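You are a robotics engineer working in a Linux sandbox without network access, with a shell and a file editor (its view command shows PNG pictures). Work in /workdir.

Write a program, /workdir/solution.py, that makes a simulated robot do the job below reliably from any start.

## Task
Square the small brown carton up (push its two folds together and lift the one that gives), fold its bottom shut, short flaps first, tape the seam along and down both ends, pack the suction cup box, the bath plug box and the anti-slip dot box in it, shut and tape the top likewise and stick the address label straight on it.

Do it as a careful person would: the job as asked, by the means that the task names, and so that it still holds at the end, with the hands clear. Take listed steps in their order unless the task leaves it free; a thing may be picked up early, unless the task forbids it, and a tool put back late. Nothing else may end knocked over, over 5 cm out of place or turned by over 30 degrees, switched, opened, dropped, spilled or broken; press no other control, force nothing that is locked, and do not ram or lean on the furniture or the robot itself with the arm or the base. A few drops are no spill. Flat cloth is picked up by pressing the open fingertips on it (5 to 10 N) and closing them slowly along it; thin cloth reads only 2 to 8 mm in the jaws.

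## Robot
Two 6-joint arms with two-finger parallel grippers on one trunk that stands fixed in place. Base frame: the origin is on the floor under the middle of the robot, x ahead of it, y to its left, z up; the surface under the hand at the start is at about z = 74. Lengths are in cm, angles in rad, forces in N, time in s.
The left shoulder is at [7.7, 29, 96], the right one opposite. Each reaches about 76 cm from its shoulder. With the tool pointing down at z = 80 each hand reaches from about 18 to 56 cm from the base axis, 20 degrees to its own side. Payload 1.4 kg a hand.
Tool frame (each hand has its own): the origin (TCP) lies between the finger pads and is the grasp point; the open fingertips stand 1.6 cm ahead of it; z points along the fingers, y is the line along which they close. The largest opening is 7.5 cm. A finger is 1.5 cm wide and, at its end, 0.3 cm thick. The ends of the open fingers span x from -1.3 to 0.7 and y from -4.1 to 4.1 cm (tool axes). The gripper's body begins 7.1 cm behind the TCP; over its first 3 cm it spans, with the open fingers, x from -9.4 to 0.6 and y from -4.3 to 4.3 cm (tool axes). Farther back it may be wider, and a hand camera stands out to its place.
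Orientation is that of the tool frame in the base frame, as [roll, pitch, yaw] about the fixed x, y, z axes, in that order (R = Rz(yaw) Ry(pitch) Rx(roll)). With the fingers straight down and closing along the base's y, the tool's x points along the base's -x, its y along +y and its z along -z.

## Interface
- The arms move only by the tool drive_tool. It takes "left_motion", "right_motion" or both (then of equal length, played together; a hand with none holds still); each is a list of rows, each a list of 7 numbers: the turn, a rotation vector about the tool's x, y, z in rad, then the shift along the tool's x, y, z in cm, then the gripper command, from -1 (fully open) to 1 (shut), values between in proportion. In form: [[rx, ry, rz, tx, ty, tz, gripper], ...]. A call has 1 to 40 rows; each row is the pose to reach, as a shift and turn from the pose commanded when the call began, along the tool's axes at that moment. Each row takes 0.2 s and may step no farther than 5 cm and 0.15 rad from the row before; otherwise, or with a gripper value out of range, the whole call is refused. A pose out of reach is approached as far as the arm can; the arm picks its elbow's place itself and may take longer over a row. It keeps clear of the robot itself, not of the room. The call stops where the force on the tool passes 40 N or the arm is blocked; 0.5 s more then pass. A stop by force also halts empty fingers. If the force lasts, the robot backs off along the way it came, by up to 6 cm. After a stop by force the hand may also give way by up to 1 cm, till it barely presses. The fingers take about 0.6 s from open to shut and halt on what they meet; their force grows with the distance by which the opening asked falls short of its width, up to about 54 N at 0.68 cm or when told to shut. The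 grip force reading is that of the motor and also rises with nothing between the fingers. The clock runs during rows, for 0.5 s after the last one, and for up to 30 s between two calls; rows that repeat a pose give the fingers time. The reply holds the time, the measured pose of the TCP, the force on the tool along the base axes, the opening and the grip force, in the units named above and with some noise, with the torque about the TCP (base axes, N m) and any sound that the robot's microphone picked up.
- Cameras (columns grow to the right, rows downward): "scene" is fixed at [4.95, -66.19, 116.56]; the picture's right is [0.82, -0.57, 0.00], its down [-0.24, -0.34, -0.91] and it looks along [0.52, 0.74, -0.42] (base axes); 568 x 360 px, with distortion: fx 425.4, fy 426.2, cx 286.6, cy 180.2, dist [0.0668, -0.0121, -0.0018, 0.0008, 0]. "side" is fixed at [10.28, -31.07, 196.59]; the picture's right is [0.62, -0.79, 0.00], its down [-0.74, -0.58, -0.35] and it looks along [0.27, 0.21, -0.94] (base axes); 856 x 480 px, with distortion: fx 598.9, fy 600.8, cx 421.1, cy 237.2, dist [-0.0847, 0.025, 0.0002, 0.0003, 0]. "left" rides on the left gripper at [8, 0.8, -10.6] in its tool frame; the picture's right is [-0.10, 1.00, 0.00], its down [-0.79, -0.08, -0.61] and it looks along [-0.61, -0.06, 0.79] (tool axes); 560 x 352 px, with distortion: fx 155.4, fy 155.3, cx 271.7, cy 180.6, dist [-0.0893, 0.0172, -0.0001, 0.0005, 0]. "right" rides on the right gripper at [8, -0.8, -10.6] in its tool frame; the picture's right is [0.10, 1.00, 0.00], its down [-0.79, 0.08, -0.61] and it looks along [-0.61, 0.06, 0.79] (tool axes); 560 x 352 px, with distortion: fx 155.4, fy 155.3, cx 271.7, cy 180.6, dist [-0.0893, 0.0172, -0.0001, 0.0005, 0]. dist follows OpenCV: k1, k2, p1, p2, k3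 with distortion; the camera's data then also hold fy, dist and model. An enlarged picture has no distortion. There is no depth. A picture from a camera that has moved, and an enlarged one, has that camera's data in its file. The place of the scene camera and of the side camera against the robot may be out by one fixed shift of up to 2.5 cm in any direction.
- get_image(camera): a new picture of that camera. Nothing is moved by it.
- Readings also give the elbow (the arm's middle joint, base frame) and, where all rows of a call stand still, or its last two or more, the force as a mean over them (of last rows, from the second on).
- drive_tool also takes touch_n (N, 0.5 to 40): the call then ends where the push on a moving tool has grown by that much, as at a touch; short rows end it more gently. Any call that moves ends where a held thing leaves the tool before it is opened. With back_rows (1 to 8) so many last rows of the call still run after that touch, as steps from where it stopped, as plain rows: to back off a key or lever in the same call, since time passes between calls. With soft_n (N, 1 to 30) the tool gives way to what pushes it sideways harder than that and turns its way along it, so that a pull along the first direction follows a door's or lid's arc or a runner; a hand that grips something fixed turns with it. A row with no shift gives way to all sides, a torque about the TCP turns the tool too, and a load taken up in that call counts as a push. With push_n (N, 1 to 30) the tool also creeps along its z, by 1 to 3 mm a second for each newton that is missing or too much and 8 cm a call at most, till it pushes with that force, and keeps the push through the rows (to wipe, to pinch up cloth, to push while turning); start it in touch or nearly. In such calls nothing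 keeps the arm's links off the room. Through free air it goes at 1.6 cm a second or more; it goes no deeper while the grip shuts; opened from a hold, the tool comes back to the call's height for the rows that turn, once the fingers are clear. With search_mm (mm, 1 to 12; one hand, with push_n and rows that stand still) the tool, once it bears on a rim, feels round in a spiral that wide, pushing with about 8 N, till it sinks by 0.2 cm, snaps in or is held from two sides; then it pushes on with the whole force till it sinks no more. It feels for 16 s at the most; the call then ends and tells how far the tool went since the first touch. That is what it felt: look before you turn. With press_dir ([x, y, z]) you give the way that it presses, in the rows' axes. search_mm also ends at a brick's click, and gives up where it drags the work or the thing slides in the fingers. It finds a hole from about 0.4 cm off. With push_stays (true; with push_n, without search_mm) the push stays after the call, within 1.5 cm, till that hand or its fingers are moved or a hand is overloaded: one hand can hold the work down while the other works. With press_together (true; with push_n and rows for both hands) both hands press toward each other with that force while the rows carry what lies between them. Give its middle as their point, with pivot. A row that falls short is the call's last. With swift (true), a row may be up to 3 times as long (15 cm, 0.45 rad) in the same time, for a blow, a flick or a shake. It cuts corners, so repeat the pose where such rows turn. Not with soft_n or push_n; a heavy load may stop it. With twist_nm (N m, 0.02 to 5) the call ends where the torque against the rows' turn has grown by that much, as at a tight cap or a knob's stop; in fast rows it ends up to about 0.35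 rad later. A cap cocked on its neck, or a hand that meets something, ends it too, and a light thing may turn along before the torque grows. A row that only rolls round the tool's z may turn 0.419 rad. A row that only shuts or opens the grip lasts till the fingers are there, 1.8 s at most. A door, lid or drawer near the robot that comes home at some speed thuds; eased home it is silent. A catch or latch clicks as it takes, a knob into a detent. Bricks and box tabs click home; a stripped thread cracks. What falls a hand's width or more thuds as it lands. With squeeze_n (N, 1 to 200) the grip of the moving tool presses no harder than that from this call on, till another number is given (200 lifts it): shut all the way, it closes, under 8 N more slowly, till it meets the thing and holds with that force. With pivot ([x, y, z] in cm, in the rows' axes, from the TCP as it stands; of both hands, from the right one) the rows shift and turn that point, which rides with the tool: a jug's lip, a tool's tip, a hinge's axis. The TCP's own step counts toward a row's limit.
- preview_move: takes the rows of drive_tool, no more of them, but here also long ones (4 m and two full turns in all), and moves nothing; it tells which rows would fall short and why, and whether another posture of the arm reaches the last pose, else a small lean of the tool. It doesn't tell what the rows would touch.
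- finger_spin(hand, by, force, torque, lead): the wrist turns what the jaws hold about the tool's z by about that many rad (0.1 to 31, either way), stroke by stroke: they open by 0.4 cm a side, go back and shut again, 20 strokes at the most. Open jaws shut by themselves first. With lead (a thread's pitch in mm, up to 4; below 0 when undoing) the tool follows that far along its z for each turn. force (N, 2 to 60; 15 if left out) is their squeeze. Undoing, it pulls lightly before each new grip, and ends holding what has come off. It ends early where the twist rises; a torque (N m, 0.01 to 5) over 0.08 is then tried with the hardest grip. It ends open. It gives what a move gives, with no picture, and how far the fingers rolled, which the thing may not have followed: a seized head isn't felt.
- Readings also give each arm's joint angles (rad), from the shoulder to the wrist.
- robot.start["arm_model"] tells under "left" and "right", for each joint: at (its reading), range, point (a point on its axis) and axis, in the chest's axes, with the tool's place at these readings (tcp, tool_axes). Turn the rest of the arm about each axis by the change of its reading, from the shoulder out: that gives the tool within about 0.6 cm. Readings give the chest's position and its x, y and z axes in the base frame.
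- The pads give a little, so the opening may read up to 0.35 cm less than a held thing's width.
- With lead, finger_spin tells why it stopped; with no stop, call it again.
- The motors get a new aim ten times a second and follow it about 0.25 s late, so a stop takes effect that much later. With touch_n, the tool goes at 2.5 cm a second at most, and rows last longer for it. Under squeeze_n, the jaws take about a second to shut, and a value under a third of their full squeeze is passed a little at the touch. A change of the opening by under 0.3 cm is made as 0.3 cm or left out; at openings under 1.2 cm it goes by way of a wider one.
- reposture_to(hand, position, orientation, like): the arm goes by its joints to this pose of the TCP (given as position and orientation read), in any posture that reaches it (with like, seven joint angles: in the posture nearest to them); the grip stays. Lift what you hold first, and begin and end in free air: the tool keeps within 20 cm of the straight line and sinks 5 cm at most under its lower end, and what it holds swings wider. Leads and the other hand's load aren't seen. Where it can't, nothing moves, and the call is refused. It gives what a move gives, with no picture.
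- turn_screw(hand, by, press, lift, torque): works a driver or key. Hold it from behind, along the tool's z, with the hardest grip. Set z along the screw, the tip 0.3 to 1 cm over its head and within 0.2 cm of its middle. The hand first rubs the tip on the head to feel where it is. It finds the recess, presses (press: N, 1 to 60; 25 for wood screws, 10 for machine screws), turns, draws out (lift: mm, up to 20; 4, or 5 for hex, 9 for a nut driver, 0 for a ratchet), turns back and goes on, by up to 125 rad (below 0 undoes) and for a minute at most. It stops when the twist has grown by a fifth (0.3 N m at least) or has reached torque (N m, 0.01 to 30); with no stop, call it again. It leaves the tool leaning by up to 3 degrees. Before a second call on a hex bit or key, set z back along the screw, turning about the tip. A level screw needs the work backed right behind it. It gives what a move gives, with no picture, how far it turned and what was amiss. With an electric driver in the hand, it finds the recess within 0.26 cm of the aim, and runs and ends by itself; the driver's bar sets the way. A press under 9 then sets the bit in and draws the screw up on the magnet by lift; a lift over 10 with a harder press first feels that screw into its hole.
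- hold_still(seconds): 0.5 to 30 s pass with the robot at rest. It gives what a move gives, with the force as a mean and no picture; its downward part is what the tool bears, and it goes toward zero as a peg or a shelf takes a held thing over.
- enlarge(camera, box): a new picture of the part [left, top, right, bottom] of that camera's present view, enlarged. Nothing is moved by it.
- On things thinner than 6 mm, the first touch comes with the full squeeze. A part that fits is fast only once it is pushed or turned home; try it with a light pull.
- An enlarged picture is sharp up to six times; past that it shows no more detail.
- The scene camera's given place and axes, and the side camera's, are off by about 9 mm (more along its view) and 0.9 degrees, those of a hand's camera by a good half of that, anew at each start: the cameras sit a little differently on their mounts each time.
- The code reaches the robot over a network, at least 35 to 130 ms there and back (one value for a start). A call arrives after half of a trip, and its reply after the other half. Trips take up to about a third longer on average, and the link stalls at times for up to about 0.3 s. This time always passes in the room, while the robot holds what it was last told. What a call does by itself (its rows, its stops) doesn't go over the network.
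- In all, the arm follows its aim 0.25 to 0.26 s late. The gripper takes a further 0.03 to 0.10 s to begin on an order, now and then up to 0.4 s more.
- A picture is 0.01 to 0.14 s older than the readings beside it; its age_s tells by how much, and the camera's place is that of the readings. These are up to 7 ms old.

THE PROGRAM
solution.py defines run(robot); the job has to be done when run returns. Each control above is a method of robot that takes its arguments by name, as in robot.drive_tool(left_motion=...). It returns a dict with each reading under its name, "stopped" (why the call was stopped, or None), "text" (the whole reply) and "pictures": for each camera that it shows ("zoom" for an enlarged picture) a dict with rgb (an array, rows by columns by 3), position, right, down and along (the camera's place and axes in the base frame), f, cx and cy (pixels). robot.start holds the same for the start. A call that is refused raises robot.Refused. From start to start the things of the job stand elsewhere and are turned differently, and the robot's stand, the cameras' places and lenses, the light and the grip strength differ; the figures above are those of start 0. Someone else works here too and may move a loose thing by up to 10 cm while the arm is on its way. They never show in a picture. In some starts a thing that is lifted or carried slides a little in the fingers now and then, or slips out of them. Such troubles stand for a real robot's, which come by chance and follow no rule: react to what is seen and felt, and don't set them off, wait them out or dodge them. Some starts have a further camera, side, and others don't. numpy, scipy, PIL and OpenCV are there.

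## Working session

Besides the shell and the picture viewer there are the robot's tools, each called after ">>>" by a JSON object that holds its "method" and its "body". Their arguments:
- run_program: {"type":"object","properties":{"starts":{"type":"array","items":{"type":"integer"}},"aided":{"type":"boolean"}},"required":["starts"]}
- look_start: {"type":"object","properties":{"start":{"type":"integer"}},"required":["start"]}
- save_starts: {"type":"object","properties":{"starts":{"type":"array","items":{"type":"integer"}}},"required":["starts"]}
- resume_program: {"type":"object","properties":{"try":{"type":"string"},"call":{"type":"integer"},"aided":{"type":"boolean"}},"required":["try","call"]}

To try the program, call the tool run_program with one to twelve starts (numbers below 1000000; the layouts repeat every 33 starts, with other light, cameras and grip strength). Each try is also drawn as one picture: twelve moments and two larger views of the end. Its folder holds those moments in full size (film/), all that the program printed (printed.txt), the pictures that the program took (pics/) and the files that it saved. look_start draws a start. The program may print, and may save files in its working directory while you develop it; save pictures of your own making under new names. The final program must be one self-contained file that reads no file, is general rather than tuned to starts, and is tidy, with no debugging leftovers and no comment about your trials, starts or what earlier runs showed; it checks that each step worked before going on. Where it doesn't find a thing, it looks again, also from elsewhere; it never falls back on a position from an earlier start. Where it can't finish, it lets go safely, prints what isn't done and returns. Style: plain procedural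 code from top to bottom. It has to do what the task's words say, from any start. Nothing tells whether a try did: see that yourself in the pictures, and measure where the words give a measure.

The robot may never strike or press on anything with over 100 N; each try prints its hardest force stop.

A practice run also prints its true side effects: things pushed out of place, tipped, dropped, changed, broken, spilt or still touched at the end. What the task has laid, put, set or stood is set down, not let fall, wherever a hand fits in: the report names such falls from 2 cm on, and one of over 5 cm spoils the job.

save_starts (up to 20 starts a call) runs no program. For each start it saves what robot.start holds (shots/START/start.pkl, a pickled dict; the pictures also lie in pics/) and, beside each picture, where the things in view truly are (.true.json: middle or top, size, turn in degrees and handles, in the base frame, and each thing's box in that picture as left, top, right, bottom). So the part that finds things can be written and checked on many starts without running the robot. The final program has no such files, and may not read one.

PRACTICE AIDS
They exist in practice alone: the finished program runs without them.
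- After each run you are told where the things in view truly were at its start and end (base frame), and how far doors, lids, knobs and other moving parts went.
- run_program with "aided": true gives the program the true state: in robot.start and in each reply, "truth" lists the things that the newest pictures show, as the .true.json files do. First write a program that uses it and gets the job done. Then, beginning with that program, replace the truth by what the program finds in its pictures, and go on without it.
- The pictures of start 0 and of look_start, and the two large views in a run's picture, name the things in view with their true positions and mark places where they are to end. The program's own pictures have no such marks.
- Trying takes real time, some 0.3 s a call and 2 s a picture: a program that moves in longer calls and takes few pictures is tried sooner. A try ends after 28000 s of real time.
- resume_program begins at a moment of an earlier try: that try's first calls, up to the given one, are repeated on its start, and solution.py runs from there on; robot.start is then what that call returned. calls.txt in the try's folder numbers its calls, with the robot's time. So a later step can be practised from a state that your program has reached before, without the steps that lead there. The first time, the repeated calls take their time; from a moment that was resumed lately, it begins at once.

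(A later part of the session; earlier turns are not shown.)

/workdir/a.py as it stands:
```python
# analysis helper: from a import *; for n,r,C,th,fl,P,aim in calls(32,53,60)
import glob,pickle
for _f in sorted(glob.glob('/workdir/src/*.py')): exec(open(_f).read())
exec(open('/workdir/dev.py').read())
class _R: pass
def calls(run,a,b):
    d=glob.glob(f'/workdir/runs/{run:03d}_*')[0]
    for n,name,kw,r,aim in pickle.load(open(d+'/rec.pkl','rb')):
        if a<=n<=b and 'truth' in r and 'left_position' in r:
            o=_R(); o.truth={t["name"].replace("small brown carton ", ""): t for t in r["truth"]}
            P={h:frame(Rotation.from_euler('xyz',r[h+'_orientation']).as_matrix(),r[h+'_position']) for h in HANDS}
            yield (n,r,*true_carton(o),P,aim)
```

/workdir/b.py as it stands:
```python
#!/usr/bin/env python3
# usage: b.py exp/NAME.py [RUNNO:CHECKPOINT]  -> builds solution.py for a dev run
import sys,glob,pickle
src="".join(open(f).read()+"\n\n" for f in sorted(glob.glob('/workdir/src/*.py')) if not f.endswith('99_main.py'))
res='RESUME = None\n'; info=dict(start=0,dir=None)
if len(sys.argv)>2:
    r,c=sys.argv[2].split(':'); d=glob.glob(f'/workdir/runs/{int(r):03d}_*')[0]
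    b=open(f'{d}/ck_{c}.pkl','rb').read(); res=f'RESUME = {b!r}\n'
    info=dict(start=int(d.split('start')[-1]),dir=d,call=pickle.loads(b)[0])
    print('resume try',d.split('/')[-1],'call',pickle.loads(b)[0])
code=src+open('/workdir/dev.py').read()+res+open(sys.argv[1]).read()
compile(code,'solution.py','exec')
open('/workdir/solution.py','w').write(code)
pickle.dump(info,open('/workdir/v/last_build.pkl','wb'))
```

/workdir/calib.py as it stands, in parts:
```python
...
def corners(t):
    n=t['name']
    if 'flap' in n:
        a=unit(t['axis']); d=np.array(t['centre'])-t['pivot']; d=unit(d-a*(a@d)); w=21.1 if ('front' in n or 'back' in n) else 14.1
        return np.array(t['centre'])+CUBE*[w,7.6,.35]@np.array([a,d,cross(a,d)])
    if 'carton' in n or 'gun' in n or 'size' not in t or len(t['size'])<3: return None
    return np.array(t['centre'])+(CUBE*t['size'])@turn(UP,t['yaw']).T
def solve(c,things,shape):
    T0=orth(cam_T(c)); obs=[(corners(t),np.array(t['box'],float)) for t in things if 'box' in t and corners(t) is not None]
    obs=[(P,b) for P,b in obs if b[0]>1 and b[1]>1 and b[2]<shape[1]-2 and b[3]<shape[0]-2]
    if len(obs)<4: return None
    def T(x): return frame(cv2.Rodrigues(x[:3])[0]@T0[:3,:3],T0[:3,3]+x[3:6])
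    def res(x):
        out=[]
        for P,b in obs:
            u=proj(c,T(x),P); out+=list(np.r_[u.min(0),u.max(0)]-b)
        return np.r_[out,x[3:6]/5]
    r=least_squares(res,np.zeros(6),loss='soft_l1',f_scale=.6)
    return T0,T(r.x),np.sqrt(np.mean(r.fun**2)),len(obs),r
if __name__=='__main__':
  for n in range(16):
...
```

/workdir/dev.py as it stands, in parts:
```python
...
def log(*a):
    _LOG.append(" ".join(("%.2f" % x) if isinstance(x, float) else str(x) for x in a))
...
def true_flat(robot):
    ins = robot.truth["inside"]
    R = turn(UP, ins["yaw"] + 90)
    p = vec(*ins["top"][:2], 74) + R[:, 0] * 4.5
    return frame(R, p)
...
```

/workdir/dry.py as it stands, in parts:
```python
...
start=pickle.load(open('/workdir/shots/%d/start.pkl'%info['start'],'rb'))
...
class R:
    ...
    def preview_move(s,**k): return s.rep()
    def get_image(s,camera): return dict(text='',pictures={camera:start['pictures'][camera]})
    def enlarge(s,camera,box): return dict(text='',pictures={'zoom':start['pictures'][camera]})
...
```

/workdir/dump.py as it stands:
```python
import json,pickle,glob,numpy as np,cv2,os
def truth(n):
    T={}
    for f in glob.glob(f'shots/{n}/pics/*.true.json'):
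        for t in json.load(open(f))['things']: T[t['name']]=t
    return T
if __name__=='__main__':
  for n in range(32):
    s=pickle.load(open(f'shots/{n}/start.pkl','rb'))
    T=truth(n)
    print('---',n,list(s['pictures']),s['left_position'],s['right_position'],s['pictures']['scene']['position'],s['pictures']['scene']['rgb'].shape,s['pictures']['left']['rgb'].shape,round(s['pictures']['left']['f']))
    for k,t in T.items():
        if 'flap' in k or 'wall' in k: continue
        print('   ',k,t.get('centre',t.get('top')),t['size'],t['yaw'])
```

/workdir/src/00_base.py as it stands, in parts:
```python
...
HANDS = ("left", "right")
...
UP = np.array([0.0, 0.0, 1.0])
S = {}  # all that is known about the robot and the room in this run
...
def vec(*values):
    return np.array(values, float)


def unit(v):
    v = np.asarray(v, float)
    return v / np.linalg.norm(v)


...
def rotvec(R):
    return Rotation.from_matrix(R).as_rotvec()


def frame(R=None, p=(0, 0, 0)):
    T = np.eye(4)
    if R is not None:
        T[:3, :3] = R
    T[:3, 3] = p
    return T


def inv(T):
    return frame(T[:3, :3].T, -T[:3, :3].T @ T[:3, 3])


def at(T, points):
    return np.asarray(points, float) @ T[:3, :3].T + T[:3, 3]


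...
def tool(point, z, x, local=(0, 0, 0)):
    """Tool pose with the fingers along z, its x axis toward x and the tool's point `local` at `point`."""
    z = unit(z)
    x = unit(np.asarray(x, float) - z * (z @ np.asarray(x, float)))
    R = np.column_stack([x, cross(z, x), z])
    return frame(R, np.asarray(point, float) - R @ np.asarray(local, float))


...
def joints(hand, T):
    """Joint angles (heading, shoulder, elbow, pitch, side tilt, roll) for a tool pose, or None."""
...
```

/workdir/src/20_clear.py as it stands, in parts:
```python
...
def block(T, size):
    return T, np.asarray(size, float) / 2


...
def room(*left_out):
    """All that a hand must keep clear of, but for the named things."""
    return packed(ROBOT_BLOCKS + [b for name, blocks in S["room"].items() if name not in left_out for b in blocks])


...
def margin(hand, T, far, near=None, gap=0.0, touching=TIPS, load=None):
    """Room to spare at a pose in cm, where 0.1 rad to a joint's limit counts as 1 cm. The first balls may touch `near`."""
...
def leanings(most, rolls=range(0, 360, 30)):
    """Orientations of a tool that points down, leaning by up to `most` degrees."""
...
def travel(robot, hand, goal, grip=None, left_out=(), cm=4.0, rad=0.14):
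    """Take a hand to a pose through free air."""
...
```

```bash
cd /workdir && python3 - <<'E'
s=open('calib.py').read()
s=s.replace("    if 'flap' in n:\n","    if 'feeder' in n or 'front' in n or 'right' in n: return None\n    if 'flap' in n:\n")
s=s.replace("    r=least_squares(res,np.zeros(6),loss='soft_l1',f_scale=.6)\n    return T0,T(r.x),np.sqrt(np.mean(r.fun**2)),len(obs),r","    r=least_squares(res,np.zeros(6),loss='soft_l1',f_scale=.6)\n    for f in (1.5,.7): r=least_squares(res,r.x,loss='cauchy',f_scale=f)\n    return T0,T(r.x),np.median(abs(r.fun)),int((abs(r.fun[:-3])<1).sum()),r")
open('calib.py','w').write(s)
E
cat > exp/c1.py <<'E'
def experiment(robot):
    dice = np.random.default_rng(3); shots = []
    F = true_flat(robot); centre = at(F, (0, 3, 0))
    S["room"] = {"table": [block(frame(None, (50, 0, 70)), (200, 200, 26))], "leaflet": [block(F @ frame(None, (33, -8, 14)), (36, 60, 30))]}
    def picture(cam):
        r = robot.get_image(camera=cam); shots.append((cam, r["pictures"][cam], r["truth"], dict(S["pose"]), dict(S["aim"]), {h: S["lead"][h].copy() for h in HANDS}))
    park = {h: tool((22, s * 48, 97), -UP, (-1, -s * 0.8, 0)) for h, s in zip(HANDS, (1, -1))}
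    for h in HANDS: travel(robot, h, park[h])
    for cam in robot.start["pictures"]: picture(cam)
    options = leanings(60, range(0, 360, 15))
    for h in HANDS:
        k = 0
        while k < 14:
            T = frame(options[dice.integers(len(options))], centre + vec(dice.uniform(-15, 5), dice.uniform(-20, 20), dice.uniform(13, 28)))
            view = T[:3, :3] @ vec(-0.61, 0, 0.79)
            if margin(h, T, room(), None, 7.5) < 1.5 or view @ unit(centre - at(T, (8, 0, -10.6))) < 0.8: continue
            try: travel(robot, h, T)
            except Failed as e: log(e); continue
            picture(h); k += 1
        travel(robot, h, park[h])
    pickle.dump(shots, open("shots.pkl", "wb"))
E
./b.py exp/c1.py && ./dry.py
```

```text
Traceback (most recent call last):
  File "solution.py", line 883, in run
    experiment(robot)
    ~~~~~~~~~~^^^^^^^
  File "solution.py", line 964, in experiment
    for cam in robot.start["pictures"]: picture(cam)
                                        ~~~~~~~^^^^^
  File "solution.py", line 961, in picture
    r = robot.get_image(camera=cam); shots.append((cam, r["pictures"][cam], r["truth"], dict(S["pose"]), dict(S["aim"]), {h: S["lead"][h].copy() for h in HANDS}))
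                                                                            ~^^^^^^^^^
KeyError: 'truth'

real time 0 s, calls 3, sim 6 s
```

```bash
cd /workdir && sed -i "s/return dict(text='',pictures={camera:start\['pictures'\]\[camera\]})/return dict(text='',truth=T,pictures={camera:start['pictures'][camera]})/" dry.py && ./dry.py
```

```text
real time 1 s, calls 64, sim 107 s
```

>>> {"method": "run_program", "body": {"starts": [0,8,13], "aided": true}}

```text
start 0: the program ran to its end; ended at 3 s after 1 calls; force stops 0; side effects: none; picture: runs/037_start0/film.png
truly, at the start (base frame, cm): suction cup box middle [30.2, 14.2, 75.8], turned -61.0 degrees; small brown carton inside top [39.8, -7.0, 81.8], turned -87.0 degrees; bath plug box middle [47.3, 17.1, 75.5], turned 116.0 degrees; anti-slip dot box middle [32.8, 26.1, 75.3], turned 164.0 degrees; address label middle [60.8, 14.3, 81.5], turned -78.0 degrees; small brown carton left bottom flap middle [35.6, -3.7, 74.8], turned to 0.0 degrees (shut 90.0, open 0.0); small brown carton front bottom flap middle [35.4, -7.3, 74.2], turned to 0.0 degrees (shut 90.0, open 0.0); small brown carton back bottom flap middle [36.1, -22.2, 75.1], turned to 0.0 degrees (shut 90.0, open 0.0); small brown carton left wall middle [44.1, -3.3, 74.8], turned to 2.0 degrees (shut 90.0, open 0.0); small brown carton right bottom flap middle [36.6, -25.7, 74.4], turned to -0.0 degrees (shut 90.0, open 0.0); small brown carton back wall middle [44.9, -21.8, 75.1], turned to 178.0 degrees (shut 90.0, open 0.0); small brown carton right wall middle [45.1, -25.3, 74.4], turned to 2.0 degrees (shut 90.0, open 0.0); small brown carton left top flap middle [52.6, -2.9, 74.8], turned to 0.0 degrees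 (shut 90.0, open 0.0); small brown carton front top flap middle [53.1, -6.4, 74.2], turned to 0.0 degrees (shut 90.0, open 0.0); small brown carton back top flap middle [53.8, -21.4, 75.1], turned to 0.0 degrees (shut 90.0, open 0.0); label feeder middle [64.1, 15.0, 77.7], turned -78.0 degrees
truly, at the end (base frame, cm): suction cup box middle [30.2, 14.2, 75.8], turned -61.0 degrees; small brown carton inside top [39.8, -7.0, 81.8], turned -87.0 degrees; bath plug box middle [47.3, 17.1, 75.5], turned 116.0 degrees; anti-slip dot box middle [32.8, 26.1, 75.3], turned 164.0 degrees; address label middle [60.8, 14.3, 81.5], turned -78.0 degrees; door lever middle [5.4, 51.3, 102.1], turned to -0.0 degrees (shut 0.0, open 40.0); small brown carton left bottom flap middle [35.6, -3.7, 74.8], turned to 0.0 degrees (shut 90.0, open 0.0); small brown carton front bottom flap middle [35.4, -7.3, 74.2], turned to 0.0 degrees (shut 90.0, open 0.0); small brown carton back bottom flap middle [36.1, -22.2, 75.1], turned to 0.0 degrees (shut 90.0, open 0.0); small brown carton left wall middle [44.1, -3.3, 74.8], turned to 2.0 degrees (shut 90.0, open 0.0); small brown carton right bottom flap middle [36.6, -25.7, 74.4], turned to -0.0 degrees (shut 90.0, open 0.0); small brown carton back wall middle [44.9, -21.8, 75.1], turned to 178.0 degrees (shut 90.0, open 0.0); small brown carton right wall middle [45.1, -25.3, 74.4], turned to 2.0 degrees (shut 90.0, open 0.0); small brown carton left top flap middle [52.6, -2.9, 74.8], turned to 0.0 degrees (shut 90.0, open 0.0); small brown carton front top flap middle [53.1, -6.4, 74.2], turned to 0.0 degrees (shut 90.0, open 0.0); spare tape roll middle [60.0, 42.9, 76.4], turned -177.0 degrees
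truly, parts that move: small brown carton left bottom flap turns from 90 (shut) to 0 (open) degrees: 0 at the start, 0 to 0 on the way, 0 at the end; small brown carton front bottom flap turns from 90 (shut) to 0 (open) degrees: 0 at the start, 0 to 0 on the way, 0 at the end; small brown carton back bottom flap turns from 90 (shut) to 0 (open) degrees: 0 at the start, 0 to 0 on the way, 0 at the end; small brown carton left wall turns from 90 (shut) to 0 (open) degrees: 2 at the start, 2 to 2 on the way, 2 at the end; small brown carton right bottom flap turns from 90 (shut) to 0 (open) degrees: -0 at the start, -0 to -0 on the way, -0 at the end; small brown carton back wall turns from 90 (shut) to 0 (open) degrees: 178 at the start, 178 to 178 on the way, 178 at the end; small brown carton right wall turns from 90 (shut) to 0 (open) degrees: 2 at the start, 2 to 2 on the way, 2 at the end; small brown carton left top flap turns from 90 (shut) to 0 (open) degrees: 0 at the start, 0 to 0 on the way, 0 at the end

start 8: the program ran to its end; ended at 3 s after 1 calls; force stops 0; side effects: none; picture: runs/037_start8/film.png
truly, at the start (base frame, cm): suction cup box middle [43.9, 37.2, 75.8], turned 104.0 degrees; small brown carton inside top [43.2, -6.5, 81.8], turned -93.0 degrees; bath plug box middle [33.0, 13.1, 75.5], turned -102.0 degrees; anti-slip dot box middle [48.4, 16.9, 75.3], turned -138.0 degrees; address label middle [61.8, 13.9, 81.5], turned -93.0 degrees; small brown carton front bottom flap middle [38.8, -6.3, 74.2], turned to 0.0 degrees (shut 90.0, open 0.0); small brown carton left bottom flap middle [39.4, -2.8, 74.8], turned to 0.0 degrees (shut 90.0, open 0.0); small brown carton back bottom flap middle [37.9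, -21.2, 75.1], turned to 0.0 degrees (shut 90.0, open 0.0); small brown carton left wall middle [47.9, -3.3, 74.8], turned to 2.0 degrees (shut 90.0, open 0.0); small brown carton right bottom flap middle [38.1, -24.7, 74.4], turned to -0.0 degrees (shut 90.0, open 0.0); small brown carton back wall middle [46.8, -21.8, 75.1], turned to 178.0 degrees (shut 90.0, open 0.0); small brown carton right wall middle [46.6, -25.3, 74.4], turned to 2.0 degrees (shut 90.0, open 0.0); small brown carton left top flap middle [56.4, -3.8, 74.8], turned to 0.0 degrees (shut 90.0, open 0.0); small brown carton front top flap middle [56.6, -7.3, 74.2], turned to 0.0 degrees (shut 90.0, open 0.0); small brown carton back top flap middle [55.7, -22.3, 75.1], turned to 0.0 degrees (shut 90.0, open 0.0); label feeder middle [65.1, 13.7, 77.7], turned -93.0 degrees
truly, at the end (base frame, cm): suction cup box middle [43.9, 37.2, 75.8], turned 104.0 degrees; small brown carton inside top [43.2, -6.5, 81.8], turned -93.0 degrees; bath plug box middle [33.0, 13.1, 75.5], turned -102.0 degrees; anti-slip dot box middle [48.4, 16.9, 75.3], turned -138.0 degrees; address label middle [61.8, 13.9, 81.5], turned -93.0 degrees; small brown carton front bottom flap middle [38.8, -6.3, 74.2], turned to 0.0 degrees (shut 90.0, open 0.0); small brown carton left bottom flap middle [39.4, -2.8, 74.8], turned to 0.0 degrees (shut 90.0, open 0.0); small brown carton back bottom flap middle [37.9, -21.2, 75.1], turned to 0.0 degrees (shut 90.0, open 0.0); small brown carton left wall middle [47.9, -3.3, 74.8], turned to 2.0 degrees (shut 90.0, open 0.0); small brown carton right bottom flap middle [38.1, -24.7, 74.4], turned to -0.0 degrees (shut 90.0, open 0.0); small brown carton back wall middle [46.8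, -21.8, 75.1], turned to 178.0 degrees (shut 90.0, open 0.0); small brown carton right wall middle [46.6, -25.3, 74.4], turned to 2.0 degrees (shut 90.0, open 0.0); small brown carton left top flap middle [56.4, -3.8, 74.8], turned to 0.0 degrees (shut 90.0, open 0.0); small brown carton front top flap middle [56.6, -7.3, 74.2], turned to 0.0 degrees (shut 90.0, open 0.0); small brown carton back top flap middle [55.7, -22.3, 75.1], turned to 0.0 degrees (shut 90.0, open 0.0); small brown carton right top flap middle [55.1, -25.8, 74.4], turned to -0.0 degrees (shut 90.0, open 0.0)
truly, parts that move: small brown carton front bottom flap turns from 90 (shut) to 0 (open) degrees: 0 at the start, 0 to 0 on the way, 0 at the end; small brown carton left bottom flap turns from 90 (shut) to 0 (open) degrees: 0 at the start, 0 to 0 on the way, 0 at the end; small brown carton back bottom flap turns from 90 (shut) to 0 (open) degrees: 0 at the start, 0 to 0 on the way, 0 at the end; small brown carton left wall turns from 90 (shut) to 0 (open) degrees: 2 at the start, 2 to 2 on the way, 2 at the end; small brown carton right bottom flap turns from 90 (shut) to 0 (open) degrees: -0 at the start, -0 to -0 on the way, -0 at the end; small brown carton back wall turns from 90 (shut) to 0 (open) degrees: 178 at the start, 178 to 178 on the way, 178 at the end; small brown carton right wall turns from 90 (shut) to 0 (open) degrees: 2 at the start, 2 to 2 on the way, 2 at the end; small brown carton left top flap turns from 90 (shut) to 0 (open) degrees: 0 at the start, 0 to 0 on the way, 0 at the end

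start 13: the program ran to its end; ended at 3 s after 1 calls; force stops 0; side effects: none; picture: runs/037_start13/film.png
truly, at the start (base frame, cm): suction cup box middle [39.8, 16.4, 75.8], turned -29.0 degrees; small brown carton inside top [32.5, -13.9, 81.8], turned -102.0 degrees; bath plug box middle [50.2, 1.3, 75.5], turned -158.0 degrees; anti-slip dot box middle [49.9, 32.5, 75.3], turned -70.0 degrees; address label middle [64.0, 6.4, 81.5], turned -78.0 degrees; small brown carton left bottom flap middle [29.3, -9.6, 74.8], turned to 0.0 degrees (shut 90.0, open 0.0); small brown carton front bottom flap middle [28.2, -12.9, 74.2], turned to 0.0 degrees (shut 90.0, open 0.0); small brown carton left wall middle [37.6, -11.4, 74.8], turned to 2.0 degrees (shut 90.0, open 0.0); small brown carton back bottom flap middle [25.1, -27.6, 75.1], turned to 0.0 degrees (shut 90.0, open 0.0); small brown carton back wall middle [33.7, -29.4, 75.1], turned to 178.0 degrees (shut 90.0, open 0.0); small brown carton left top flap middle [46.0, -13.2, 74.8], turned to 0.0 degrees (shut 90.0, open 0.0); small brown carton front top flap middle [45.6, -16.7, 74.2], turned to 0.0 degrees (shut 90.0, open 0.0); small brown carton back top flap middle [42.4, -31.3, 75.1], turned to 0.0 degrees (shut 90.0, open 0.0); leaflet middle [67.0, -23.5, 87.3], turned -95.0 degrees; door lever middle [13.3, 50.7, 102.1], turned to -0.0 degrees (shut 0.0, open 40.0); label feeder middle [67.2, 7.1, 77.7], turned -78.0 degrees
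truly, at the end (base frame, cm): suction cup box middle [39.8, 16.4, 75.8], turned -29.0 degrees; small brown carton inside top [32.5, -13.9, 81.8], turned -102.0 degrees; bath plug box middle [50.2, 1.3, 75.5], turned -158.0 degrees; anti-slip dot box middle [49.9, 32.5, 75.3], turned -70.0 degrees; address label middle [64.0, 6.4, 81.5], turned -78.0 degrees; door lever middle [13.3, 50.7, 102.1], turned to -0.0 degrees (shut 0.0, open 40.0); small brown carton left bottom flap middle [29.3, -9.6, 74.8], turned to 0.0 degrees (shut 90.0, open 0.0); small brown carton front bottom flap middle [28.2, -12.9, 74.2], turned to 0.0 degrees (shut 90.0, open 0.0); small brown carton left wall middle [37.6, -11.4, 74.8], turned to 2.0 degrees (shut 90.0, open 0.0); small brown carton back bottom flap middle [25.1, -27.6, 75.1], turned to 0.0 degrees (shut 90.0, open 0.0); small brown carton back wall middle [33.7, -29.4, 75.1], turned to 178.0 degrees (shut 90.0, open 0.0); small brown carton left top flap middle [46.0, -13.2, 74.8], turned to 0.0 degrees (shut 90.0, open 0.0); small brown carton front top flap middle [45.6, -16.7, 74.2], turned to 0.0 degrees (shut 90.0, open 0.0); small brown carton back top flap middle [42.4, -31.3, 75.1], turned to 0.0 degrees (shut 90.0, open 0.0); leaflet middle [67.0, -23.5, 87.3], turned -95.0 degrees; spare tape roll middle [66.2, 34.8, 76.4], turned 175.0 degrees
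truly, parts that move: small brown carton left bottom flap turns from 90 (shut) to 0 (open) degrees: 0 at the start, 0 to 0 on the way, 0 at the end; small brown carton front bottom flap turns from 90 (shut) to 0 (open) degrees: 0 at the start, 0 to 0 on the way, 0 at the end; small brown carton left wall turns from 90 (shut) to 0 (open) degrees: 2 at the start, 2 to 2 on the way, 2 at the end; small brown carton back bottom flap turns from 90 (shut) to 0 (open) degrees: 0 at the start, 0 to 0 on the way, 0 at the end; small brown carton back wall turns from 90 (shut) to 0 (open) degrees: 178 at the start, 178 to 178 on the way, 178 at the end; small brown carton left top flap turns from 90 (shut) to 0 (open) degrees: 0 at the start, 0 to 0 on the way, 0 at the end; small brown carton front top flap turns from 90 (shut) to 0 (open) degrees: 0 at the start, 0 to 0 on the way, 0 at the end; small brown carton back top flap turns from 90 (shut) to 0 (open) degrees: 0 at the start, 0 to 0 on the way, 0 at the end
```

```bash
cd /workdir && for s in 0 8 13; do cat runs/037_start$s/log.txt | cut -c1-250 | grep -v '^ *~\|^  File\|^    '; done; python3 - <<'E'
import pickle
for s in (0,8,13):
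  for n,name,kw,r,aim in pickle.load(open(f'runs/037_start{s}/rec.pkl','rb')): print(r['left_position'],r['left_ft_force'],r['stopped'])
E
```

```text
   #1 drive_tool the left forearm leant on something, up to 40 N | hardest press of base, trunk or arm so far: 33 N | stops so far: 1 | stopped in row 11 (left hand): the arm was blocked (forearm on something outside); the commanded pose is now the m
Traceback (most recent call last):
<run_path>.Failed: the left hand was stopped on its way

real time 2 s, calls 1, sim 3 s
   #1 drive_tool the left forearm leant on something, up to 34 N | stops so far: 1 | stopped in row 11 (left hand): the arm was blocked (forearm on something outside); the commanded pose is now the measured one
Traceback (most recent call last):
<run_path>.Failed: the left hand was stopped on its way

real time 2 s, calls 1, sim 3 s
   #1 drive_tool the left forearm leant on something, up to 40 N | hardest press of base, trunk or arm so far: 36 N | stops so far: 1 | stopped in row 11 (left hand): the arm was blocked (forearm on something outside); the commanded pose is now the m
Traceback (most recent call last):
<run_path>.Failed: the left hand was stopped on its way

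real time 2 s, calls 1, sim 3 s
[28.45, 40.43, 97.74] [0.1, 0.2, 0.8] stopped in row 11 (left hand): the arm was blocked (forearm on something outside); the commanded pose is now the measured one
[28.5, 41.78, 96.87] [-0.1, -1.0, -0.6] stopped in row 11 (left hand): the arm was blocked (forearm on something outside); the commanded pose is now the measured one
[30.05, 36.96, 98.58] [1.3, -0.3, 0.6] stopped in row 11 (left hand): the arm was blocked (forearm on something outside); the commanded pose is now the measured one
```

View /workdir/runs/037_start0/film.png

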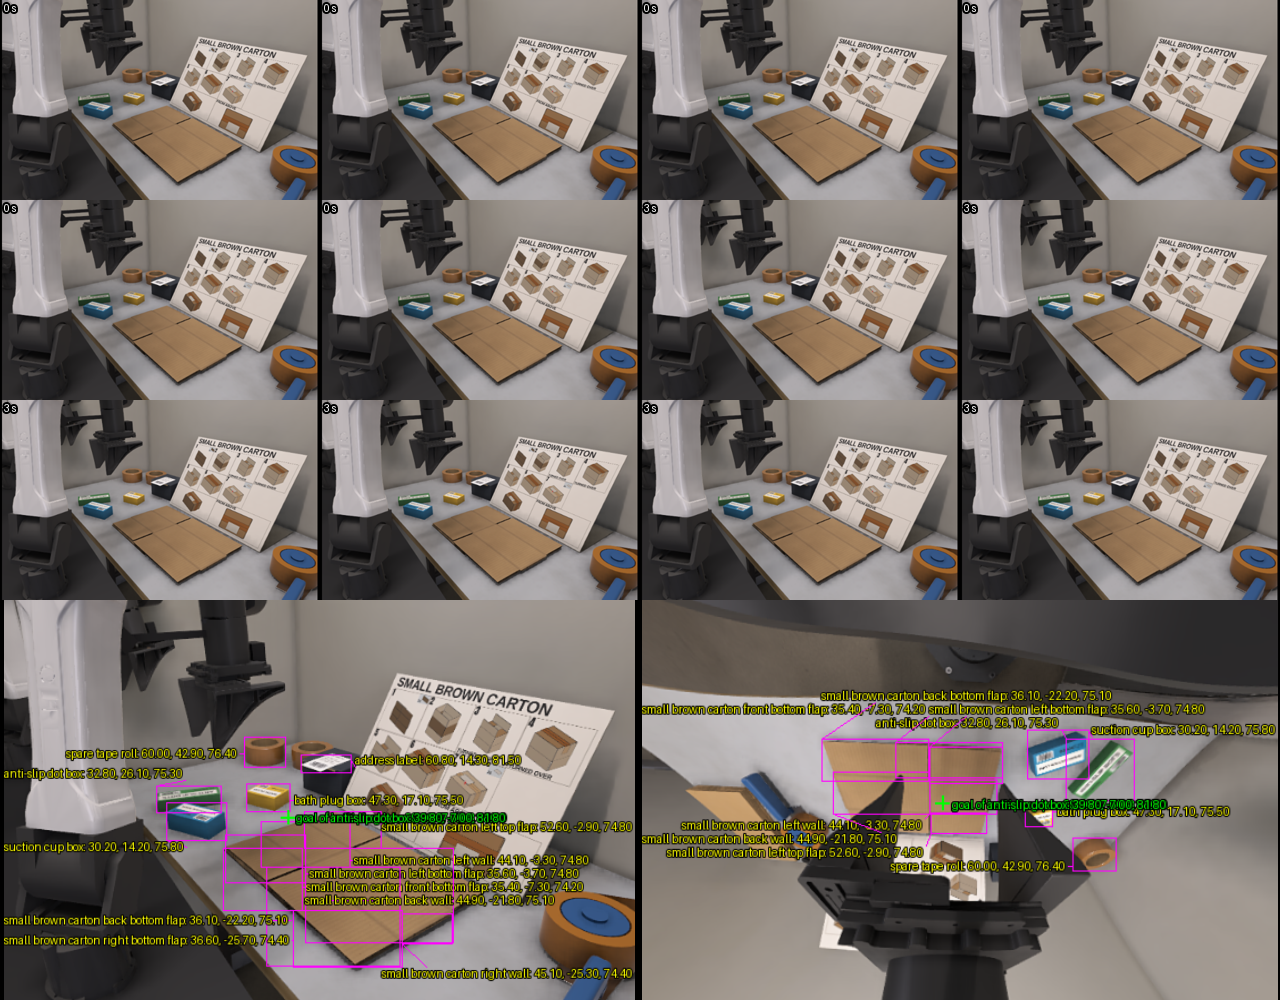

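```bash
cd /workdir && python3 - <<'E'
s=open('exp/c1.py').read()
s=s.replace('''(36, 60, 30))]}''','''(36, 60, 30))], "wall": [block(frame(None, (30, 58, 100)), (200, 20, 200))]}''')
s=s.replace('''park = {h: tool((22, s * 48, 97), -UP, (-1, -s * 0.8, 0)) for h, s in zip(HANDS, (1, -1))}''','''park = {"left": tool((30, 32, 98), -UP, (-1, 0, 0)), "right": tool((22, -48, 97), -UP, (-1, 0.8, 0))}''')
open('exp/c1.py','w').write(s)
E
./b.py exp/c1.py && ./dry.py
```

```text
real time 1 s, calls 64, sim 102 s
```

>>> {"method": "run_program", "body": {"starts": [0,8,13], "aided": true}}

```text
start 0: the program ran to its end; ended at 115 s after 64 calls; force stops 0; side effects: none; picture: runs/038_start0/film.png
truly, at the start (base frame, cm): suction cup box middle [30.2, 14.2, 75.8], turned -61.0 degrees; small brown carton inside top [39.8, -7.0, 81.8], turned -87.0 degrees; bath plug box middle [47.3, 17.1, 75.5], turned 116.0 degrees; anti-slip dot box middle [32.8, 26.1, 75.3], turned 164.0 degrees; address label middle [60.8, 14.3, 81.5], turned -78.0 degrees; small brown carton left bottom flap middle [35.6, -3.7, 74.8], turned to 0.0 degrees (shut 90.0, open 0.0); small brown carton front bottom flap middle [35.4, -7.3, 74.2], turned to 0.0 degrees (shut 90.0, open 0.0); small brown carton back bottom flap middle [36.1, -22.2, 75.1], turned to 0.0 degrees (shut 90.0, open 0.0); small brown carton left wall middle [44.1, -3.3, 74.8], turned to 2.0 degrees (shut 90.0, open 0.0); small brown carton right bottom flap middle [36.6, -25.7, 74.4], turned to -0.0 degrees (shut 90.0, open 0.0); small brown carton back wall middle [44.9, -21.8, 75.1], turned to 178.0 degrees (shut 90.0, open 0.0); small brown carton right wall middle [45.1, -25.3, 74.4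], turned to 2.0 degrees (shut 90.0, open 0.0); small brown carton left top flap middle [52.6, -2.9, 74.8], turned to 0.0 degrees (shut 90.0, open 0.0); small brown carton front top flap middle [53.1, -6.4, 74.2], turned to 0.0 degrees (shut 90.0, open 0.0); small brown carton back top flap middle [53.8, -21.4, 75.1], turned to 0.0 degrees (shut 90.0, open 0.0); label feeder middle [64.1, 15.0, 77.7], turned -78.0 degrees
truly, at the end (base frame, cm): suction cup box middle [30.2, 14.2, 75.8], turned -61.0 degrees; small brown carton inside top [39.8, -7.0, 81.8], turned -87.0 degrees; bath plug box middle [47.3, 17.1, 75.5], turned 116.0 degrees; anti-slip dot box middle [32.8, 26.1, 75.3], turned 164.0 degrees; address label middle [60.8, 14.3, 81.5], turned -78.0 degrees; door lever middle [5.4, 51.3, 102.1], turned to -0.0 degrees (shut 0.0, open 40.0); small brown carton right bottom flap middle [36.6, -25.7, 74.4], turned to -0.0 degrees (shut 90.0, open 0.0); small brown carton back bottom flap middle [36.1, -22.2, 75.1], turned to 0.0 degrees (shut 90.0, open 0.0); spare tape roll middle [60.0, 42.9, 76.4], turned -177.0 degrees; small brown carton back wall middle [44.9, -21.8, 75.1], turned to 178.0 degrees (shut 90.0, open 0.0); blue tape gun middle [56.2, -48.0, 76.9], turned 12.0 degrees; small brown carton left bottom flap middle [35.6, -3.7, 74.8], turned to 0.0 degrees (shut 90.0, open 0.0); label feeder middle [64.1, 15.0, 77.7], turned -78.0 degrees; spare tape roll middle [68.6, 32.4, 76.4], turned -177.0 degrees; small brown carton left wall middle [44.1, -3.3, 74.8], turned to 2.0 degrees (shut 90.0, open 0.0)
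truly, parts that move: small brown carton left bottom flap turns from 90 (shut) to 0 (open) degrees: 0 at the start, 0 to 0 on the way, 0 at the end; small brown carton front bottom flap turns from 90 (shut) to 0 (open) degrees: 0 at the start, 0 to 0 on the way, 0 at the end; small brown carton back bottom flap turns from 90 (shut) to 0 (open) degrees: 0 at the start, 0 to 0 on the way, 0 at the end; small brown carton left wall turns from 90 (shut) to 0 (open) degrees: 2 at the start, 2 to 2 on the way, 2 at the end; small brown carton right bottom flap turns from 90 (shut) to 0 (open) degrees: -0 at the start, -0 to -0 on the way, -0 at the end; small brown carton back wall turns from 90 (shut) to 0 (open) degrees: 178 at the start, 178 to 178 on the way, 178 at the end; small brown carton right wall turns from 90 (shut) to 0 (open) degrees: 2 at the start, 2 to 2 on the way, 2 at the end; small brown carton left top flap turns from 90 (shut) to 0 (open) degrees: 0 at the start, 0 to 0 on the way, 0 at the end

start 8: the program ran to its end; ended at 108 s after 64 calls; force stops 0; side effects: none; picture: runs/038_start8/film.png
truly, at the start (base frame, cm): suction cup box middle [43.9, 37.2, 75.8], turned 104.0 degrees; small brown carton inside top [43.2, -6.5, 81.8], turned -93.0 degrees; bath plug box middle [33.0, 13.1, 75.5], turned -102.0 degrees; anti-slip dot box middle [48.4, 16.9, 75.3], turned -138.0 degrees; address label middle [61.8, 13.9, 81.5], turned -93.0 degrees; small brown carton front bottom flap middle [38.8, -6.3, 74.2], turned to 0.0 degrees (shut 90.0, open 0.0); small brown carton left bottom flap middle [39.4, -2.8, 74.8], turned to 0.0 degrees (shut 90.0, open 0.0); small brown carton back bottom flap middle [37.9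, -21.2, 75.1], turned to 0.0 degrees (shut 90.0, open 0.0); small brown carton left wall middle [47.9, -3.3, 74.8], turned to 2.0 degrees (shut 90.0, open 0.0); small brown carton right bottom flap middle [38.1, -24.7, 74.4], turned to -0.0 degrees (shut 90.0, open 0.0); small brown carton back wall middle [46.8, -21.8, 75.1], turned to 178.0 degrees (shut 90.0, open 0.0); small brown carton right wall middle [46.6, -25.3, 74.4], turned to 2.0 degrees (shut 90.0, open 0.0); small brown carton left top flap middle [56.4, -3.8, 74.8], turned to 0.0 degrees (shut 90.0, open 0.0); small brown carton front top flap middle [56.6, -7.3, 74.2], turned to 0.0 degrees (shut 90.0, open 0.0); small brown carton back top flap middle [55.7, -22.3, 75.1], turned to 0.0 degrees (shut 90.0, open 0.0); label feeder middle [65.1, 13.7, 77.7], turned -93.0 degrees
truly, at the end (base frame, cm): suction cup box middle [43.9, 37.2, 75.8], turned 104.0 degrees; small brown carton inside top [43.2, -6.5, 81.8], turned -93.0 degrees; bath plug box middle [33.0, 13.1, 75.5], turned -102.0 degrees; anti-slip dot box middle [48.4, 16.9, 75.3], turned -138.0 degrees; address label middle [61.8, 13.9, 81.5], turned -93.0 degrees; blue tape gun middle [44.6, -48.8, 76.9], turned 7.0 degrees; small brown carton right bottom flap middle [38.1, -24.7, 74.4], turned to -0.0 degrees (shut 90.0, open 0.0); small brown carton back bottom flap middle [37.9, -21.2, 75.1], turned to 0.0 degrees (shut 90.0, open 0.0); small brown carton right wall middle [46.6, -25.3, 74.4], turned to 2.0 degrees (shut 90.0, open 0.0); small brown carton back wall middle [46.8, -21.8, 75.1], turned to 178.0 degrees (shut 90.0, open 0.0); small brown carton left bottom flap middle [39.4, -2.8, 74.8], turned to 0.0 degrees (shut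 90.0, open 0.0); spare tape roll middle [67.5, 39.6, 76.4], turned 177.0 degrees; label feeder middle [65.1, 13.7, 77.7], turned -93.0 degrees
truly, parts that move: small brown carton front bottom flap turns from 90 (shut) to 0 (open) degrees: 0 at the start, 0 to 0 on the way, 0 at the end; small brown carton left bottom flap turns from 90 (shut) to 0 (open) degrees: 0 at the start, 0 to 0 on the way, 0 at the end; small brown carton back bottom flap turns from 90 (shut) to 0 (open) degrees: 0 at the start, 0 to 0 on the way, 0 at the end; small brown carton left wall turns from 90 (shut) to 0 (open) degrees: 2 at the start, 2 to 2 on the way, 2 at the end; small brown carton right bottom flap turns from 90 (shut) to 0 (open) degrees: -0 at the start, -0 to -0 on the way, -0 at the end; small brown carton back wall turns from 90 (shut) to 0 (open) degrees: 178 at the start, 178 to 178 on the way, 178 at the end; small brown carton right wall turns from 90 (shut) to 0 (open) degrees: 2 at the start, 2 to 2 on the way, 2 at the end; small brown carton left top flap turns from 90 (shut) to 0 (open) degrees: 0 at the start, 0 to 0 on the way, 0 at the end

start 13: the program ran to its end; ended at 105 s after 64 calls; force stops 0; side effects: none; picture: runs/038_start13/film.png
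truly, at the start (base frame, cm): suction cup box middle [39.8, 16.4, 75.8], turned -29.0 degrees; small brown carton inside top [32.5, -13.9, 81.8], turned -102.0 degrees; bath plug box middle [50.2, 1.3, 75.5], turned -158.0 degrees; anti-slip dot box middle [49.9, 32.5, 75.3], turned -70.0 degrees; address label middle [64.0, 6.4, 81.5], turned -78.0 degrees; small brown carton left bottom flap middle [29.3, -9.6, 74.8], turned to 0.0 degrees (shut 90.0, open 0.0); small brown carton front bottom flap middle [28.2, -12.9, 74.2], turned to 0.0 degrees (shut 90.0, open 0.0); small brown carton left wall middle [37.6, -11.4, 74.8], turned to 2.0 degrees (shut 90.0, open 0.0); small brown carton back bottom flap middle [25.1, -27.6, 75.1], turned to 0.0 degrees (shut 90.0, open 0.0); small brown carton back wall middle [33.7, -29.4, 75.1], turned to 178.0 degrees (shut 90.0, open 0.0); small brown carton left top flap middle [46.0, -13.2, 74.8], turned to 0.0 degrees (shut 90.0, open 0.0); small brown carton front top flap middle [45.6, -16.7, 74.2], turned to 0.0 degrees (shut 90.0, open 0.0); small brown carton back top flap middle [42.4, -31.3, 75.1], turned to 0.0 degrees (shut 90.0, open 0.0); leaflet middle [67.0, -23.5, 87.3], turned -95.0 degrees; door lever middle [13.3, 50.7, 102.1], turned to -0.0 degrees (shut 0.0, open 40.0); label feeder middle [67.2, 7.1, 77.7], turned -78.0 degrees
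truly, at the end (base frame, cm): suction cup box middle [39.8, 16.4, 75.8], turned -29.0 degrees; small brown carton inside top [32.5, -13.9, 81.8], turned -102.0 degrees; bath plug box middle [50.2, 1.3, 75.5], turned -158.0 degrees; anti-slip dot box middle [49.9, 32.5, 75.3], turned -70.0 degrees; address label middle [64.0, 6.4, 81.5], turned -78.0 degrees; door lever middle [13.3, 50.7, 102.1], turned to -0.0 degrees (shut 0.0, open 40.0); small brown carton back bottom flap middle [25.1, -27.6, 75.1], turned to 0.0 degrees (shut 90.0, open 0.0); small brown carton back wall middle [33.7, -29.4, 75.1], turned to 178.0 degrees (shut 90.0, open 0.0); small brown carton back top flap middle [42.4, -31.3, 75.1], turned to 0.0 degrees (shut 90.0, open 0.0); blue tape gun middle [50.8, -56.1, 76.9], turned -5.0 degrees; small brown carton front bottom flap middle [28.2, -12.9, 74.2], turned to 0.0 degrees (shut 90.0, open 0.0); spare tape roll middle [66.2, 34.8, 76.4], turned 175.0 degrees; small brown carton left bottom flap middle [29.3, -9.6, 74.8], turned to 0.0 degrees (shut 90.0, open 0.0); small brown carton front top flap middle [45.6, -16.7, 74.2], turned to 0.0 degrees (shut 90.0, open 0.0)
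truly, parts that move: small brown carton left bottom flap turns from 90 (shut) to 0 (open) degrees: 0 at the start, 0 to 0 on the way, 0 at the end; small brown carton front bottom flap turns from 90 (shut) to 0 (open) degrees: 0 at the start, 0 to 0 on the way, 0 at the end; small brown carton left wall turns from 90 (shut) to 0 (open) degrees: 2 at the start, 2 to 2 on the way, 2 at the end; small brown carton back bottom flap turns from 90 (shut) to 0 (open) degrees: 0 at the start, 0 to 0 on the way, 0 at the end; small brown carton back wall turns from 90 (shut) to 0 (open) degrees: 178 at the start, 178 to 178 on the way, 178 at the end; small brown carton left top flap turns from 90 (shut) to 0 (open) degrees: 0 at the start, 0 to 0 on the way, 0 at the end; small brown carton front top flap turns from 90 (shut) to 0 (open) degrees: 0 at the start, 0 to 0 on the way, 0 at the end; small brown carton back top flap turns from 90 (shut) to 0 (open) degrees: 0 at the start, 0 to 0 on the way, 0 at the end
```

```bash
cd /workdir && cat > k10.py <<'E'
from calib import *
data={}
for st in (0,8,13):
    shots=pickle.load(open(f'runs/038_start{st}/shots.pkl','rb'))
    for h in HANDS:
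        rows=[]
        for cam,c,th,pose,aim,lead in shots[2:]:
            if cam!=h: continue
            q,qa=joints(h,pose[h]),joints(h,aim[h])
            o=solve(c,th,c['rgb'].shape)
            ok=o is not None and o[3]>=14
            rows.append((q,qa,lead[h],pose[h],o[0] if ok else None,o[1] if ok else None))
        data[st,h]=rows
        E=np.degrees([r[0]-r[1] for r in rows]); L=np.array([r[2] for r in rows])
        fit=[np.linalg.lstsq(np.c_[np.ones(len(E)),L[:,j]],E[:,j],rcond=None)[0] for j in range(6)]
        print(st,h,'bias',np.array(fit)[:,0],'overlead',np.array(fit)[:,1],'rms',np.array([np.std(E[:,j]-fit[j][0]-fit[j][1]*L[:,j]) for j in range(6)]))
        if st==0 or h=='left':
          for q,qa,l,P,T0,T1 in rows:
            if T0 is None: continue
            D=inv(P)@T1@inv(T0)@P
            print('     q',q,'tool rot',np.degrees(rotvec(D[:3,:3])).round(1),'tool tcp',D[:3,3].round(1),'base rot',(P[:3,:3]@np.degrees(rotvec(D[:3,:3]))).round(1),'tcp',(P[:3,:3]@D[:3,3]).round(1))
pickle.dump(data,open('v/kin.pkl','wb'))
E
python3 k10.py
```

```text
0 left bias [ 0.01 -0.    0.04  0.07  0.02 -0.13] overlead [-0.05 -0.04  0.06  0.19  0.04 -0.04] rms [0.08 0.25 0.23 0.25 0.16 0.1 ]
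0 right bias [ 0.02 -0.03  0.16 -0.08 -0.05 -0.08] overlead [ 0.04 -0.09  0.05 -0.    0.02 -0.03] rms [0.1  0.22 0.22 0.27 0.08 0.1 ]
8 left bias [-0.04  0.11 -0.04  0.06  0.05 -0.03] overlead [-0.   -0.32  0.06  0.09  0.01  0.  ] rms [0.13 0.22 0.4  0.62 0.17 0.15]
8 right bias [ 0.02  0.1  -0.06  0.12 -0.01 -0.07] overlead [ 0.02 -0.21  0.12  0.09 -0.13  0.02] rms [0.16 0.21 0.18 0.16 0.16 0.16]
13 left bias [ 0.   -0.22  0.39  0.02 -0.01 -0.03] overlead [ 0.09  0.01  0.32 -0.02 -0.11  0.12] rms [0.17 0.33 0.49 0.4  0.16 0.23]
13 right bias [-0.17  0.03  0.11 -0.09  0.12 -0.23] overlead [-0.05  0.16 -0.01 -0.08 -0.09 -0.  ] rms [0.15 0.25 0.32 0.3  0.13 0.24]
```

```bash
cd /workdir && python3 - <<'E'
from calib import *
shots=pickle.load(open(f'runs/038_start0/shots.pkl','rb'))
for cam,c,th,pose,aim,lead in shots[:9]: print(cam,len(th),sum('box' in t for t in th))
import subprocess; print(subprocess.getoutput('ls runs/038_start0/pics | head -12; ls runs/038_start0'))
E
```

```text
scene 15 0
right 15 0
left 16 0
side 16 0
left 16 0
left 16 0
left 16 0
left 16 0
left 16 0
000_left.json
000_left.png
000_right.json
000_right.png
000_scene.json
000_scene.png
000_side.json
000_side.png
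003_scene.json
003_scene.png
004_right.json
004_right.png
calls.txt
film
film.png
log.txt
pics
printed.txt
rec.pkl
shots.pkl
solution.py
```

```bash
cd /workdir && python3 - <<'E'
import pickle,cv2,numpy as np
rows=[]
for st in (0,8,13):
    shots=pickle.load(open(f'runs/038_start{st}/shots.pkl','rb'))
    pick=[s for s in shots if s[0] in('scene','side')]+[shots[6],shots[20]]
    print(st,[(s[0],s[1]['rgb'].shape,s[1]['f']) for s in pick])
    ims=[cv2.resize(s[1]['rgb'][:,:,::-1],(500,312),interpolation=cv2.INTER_AREA) for s in pick]
    while len(ims)<4: ims.append(np.zeros_like(ims[0]))
    rows.append(np.hstack(ims))
cv2.imwrite('v/m.jpg',np.vstack(rows),[1,90])
for n in range(32):
    s=pickle.load(open(f'shots/{n}/start.pkl','rb'))
    print(n,*[(k[:2],np.round(c['position']).astype(int).tolist(),round(c['f']),c['rgb'].shape[1]) for k,c in s['pictures'].items() if k in('scene','side')],s['pictures']['left']['rgb'].shape[:2],round(s['pictures']['left']['f']))
E
```

```text
0 [('scene', (360, 568, 3), 425.4), ('side', (480, 856, 3), 598.9), ('left', (352, 560, 3), 155.4), ('right', (352, 560, 3), 155.4)]
8 [('scene', (360, 568, 3), 447.2), ('side', (480, 856, 3), 569.0), ('left', (352, 560, 3), 155.4), ('right', (352, 560, 3), 155.4)]
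13 [('scene', (360, 568, 3), 410.2), ('side', (480, 856, 3), 598.9), ('left', (352, 560, 3), 155.4), ('right', (352, 560, 3), 155.4)]
0 ('sc', [5, -66, 117], 425, 568) ('si', [10, -31, 197], 599, 856) (352, 560) 155
1 ('sc', [39, -9, 169], 473, 568) ('si', [-2, 21, 202], 599, 856) (352, 560) 155
2 ('sc', [44, -60, 107], 473, 568) ('si', [36, -25, 202], 599, 856) (352, 560) 155
3 ('sc', [10, -71, 111], 449, 568) ('si', [68, -16, 168], 599, 856) (352, 560) 155
4 ('sc', [-2, -61, 104], 446, 568) ('si', [62, 34, 169], 507, 856) (352, 560) 155
5 ('sc', [38, -60, 107], 473, 568) ('si', [12, 22, 176], 599, 856) (352, 560) 155
6 ('sc', [-4, -99, 118], 473, 568) ('si', [55, -12, 170], 492, 856) (352, 560) 155
7 ('sc', [-36, -82, 136], 473, 568) ('si', [55, -14, 175], 547, 856) (352, 560) 155
8 ('sc', [-1, -62, 121], 447, 568) ('si', [63, -4, 173], 569, 856) (352, 560) 155
9 ('sc', [18, 2, 205], 473, 568) ('si', [63, 29, 171], 402, 856) (352, 560) 155
10 ('sc', [3, -65, 110], 453, 568) ('si', [19, 21, 168], 555, 856) (352, 560) 155
11 ('sc', [-3, -84, 107], 473, 568) ('si', [-9, -12, 207], 599, 856) (352, 560) 155
12 ('sc', [13, -115, 119], 473, 568) ('si', [1, 12, 169], 598, 856) (352, 560) 155
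13 ('sc', [65, -16, 173], 410, 568) ('si', [-3, 5, 206], 599, 856) (352, 560) 155
14 ('sc', [-13, -107, 133], 473, 568) ('si', [26, 13, 170], 550, 856) (352, 560) 155
15 ('sc', [55, 4, 174], 412, 568) ('si', [-36, -96, 187], 599, 856) (352, 560) 155
16 ('sc', [54, 6, 175], 393, 568) ('si', [-12, 6, 202], 599, 856) (352, 560) 155
17 ('sc', [3, -115, 111], 473, 568) ('si', [19, 16, 170], 500, 856) (352, 560) 155
18 ('sc', [5, -63, 109], 470, 568) ('si', [50, 27, 174], 484, 856) (352, 560) 155
19 ('sc', [63, 17, 170], 397, 568) ('si', [-21, -82, 153], 599, 856) (352, 560) 155
20 ('sc', [2, -71, 108], 452, 568) ('si', [32, -27, 170], 516, 856) (352, 560) 155
21 ('sc', [3, -101, 133], 473, 568) ('si', [16, 24, 172], 572, 856) (352, 560) 155
22 ('sc', [-2, -67, 104], 473, 568) ('si', [24, 23, 167], 559, 856) (352, 560) 155
23 ('sc', [89, -83, 123], 473, 568) ('si', [37, -8, 172], 599, 856) (352, 560) 155
24 ('sc', [-2, -104, 132], 473, 568) ('si', [49, -3, 174], 485, 856) (352, 560) 155
25 ('sc', [59, 5, 171], 369, 568) ('si', [-2, 8, 202], 599, 856) (352, 560) 155
26 ('sc', [-2, 21, 199], 473, 568) ('si', [53, 19, 166], 412, 856) (352, 560) 155
27 ('sc', [4, -70, 117], 424, 568) ('si', [42, 1, 173], 506, 856) (352, 560) 155
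28 ('sc', [-2, -74, 111], 458, 568) ('si', [69, 0, 171], 494, 856) (352, 560) 155
29 ('sc', [2, -77, 122], 437, 568) ('si', [31, 21, 167], 505, 856) (352, 560) 155
30 ('sc', [-14, -93, 130], 473, 568) ('si', [65, 25, 165], 468, 856) (352, 560) 155
31 ('sc', [58, -16, 173], 368, 568) ('si', [15, -59, 146], 599, 856) (352, 560) 155
```

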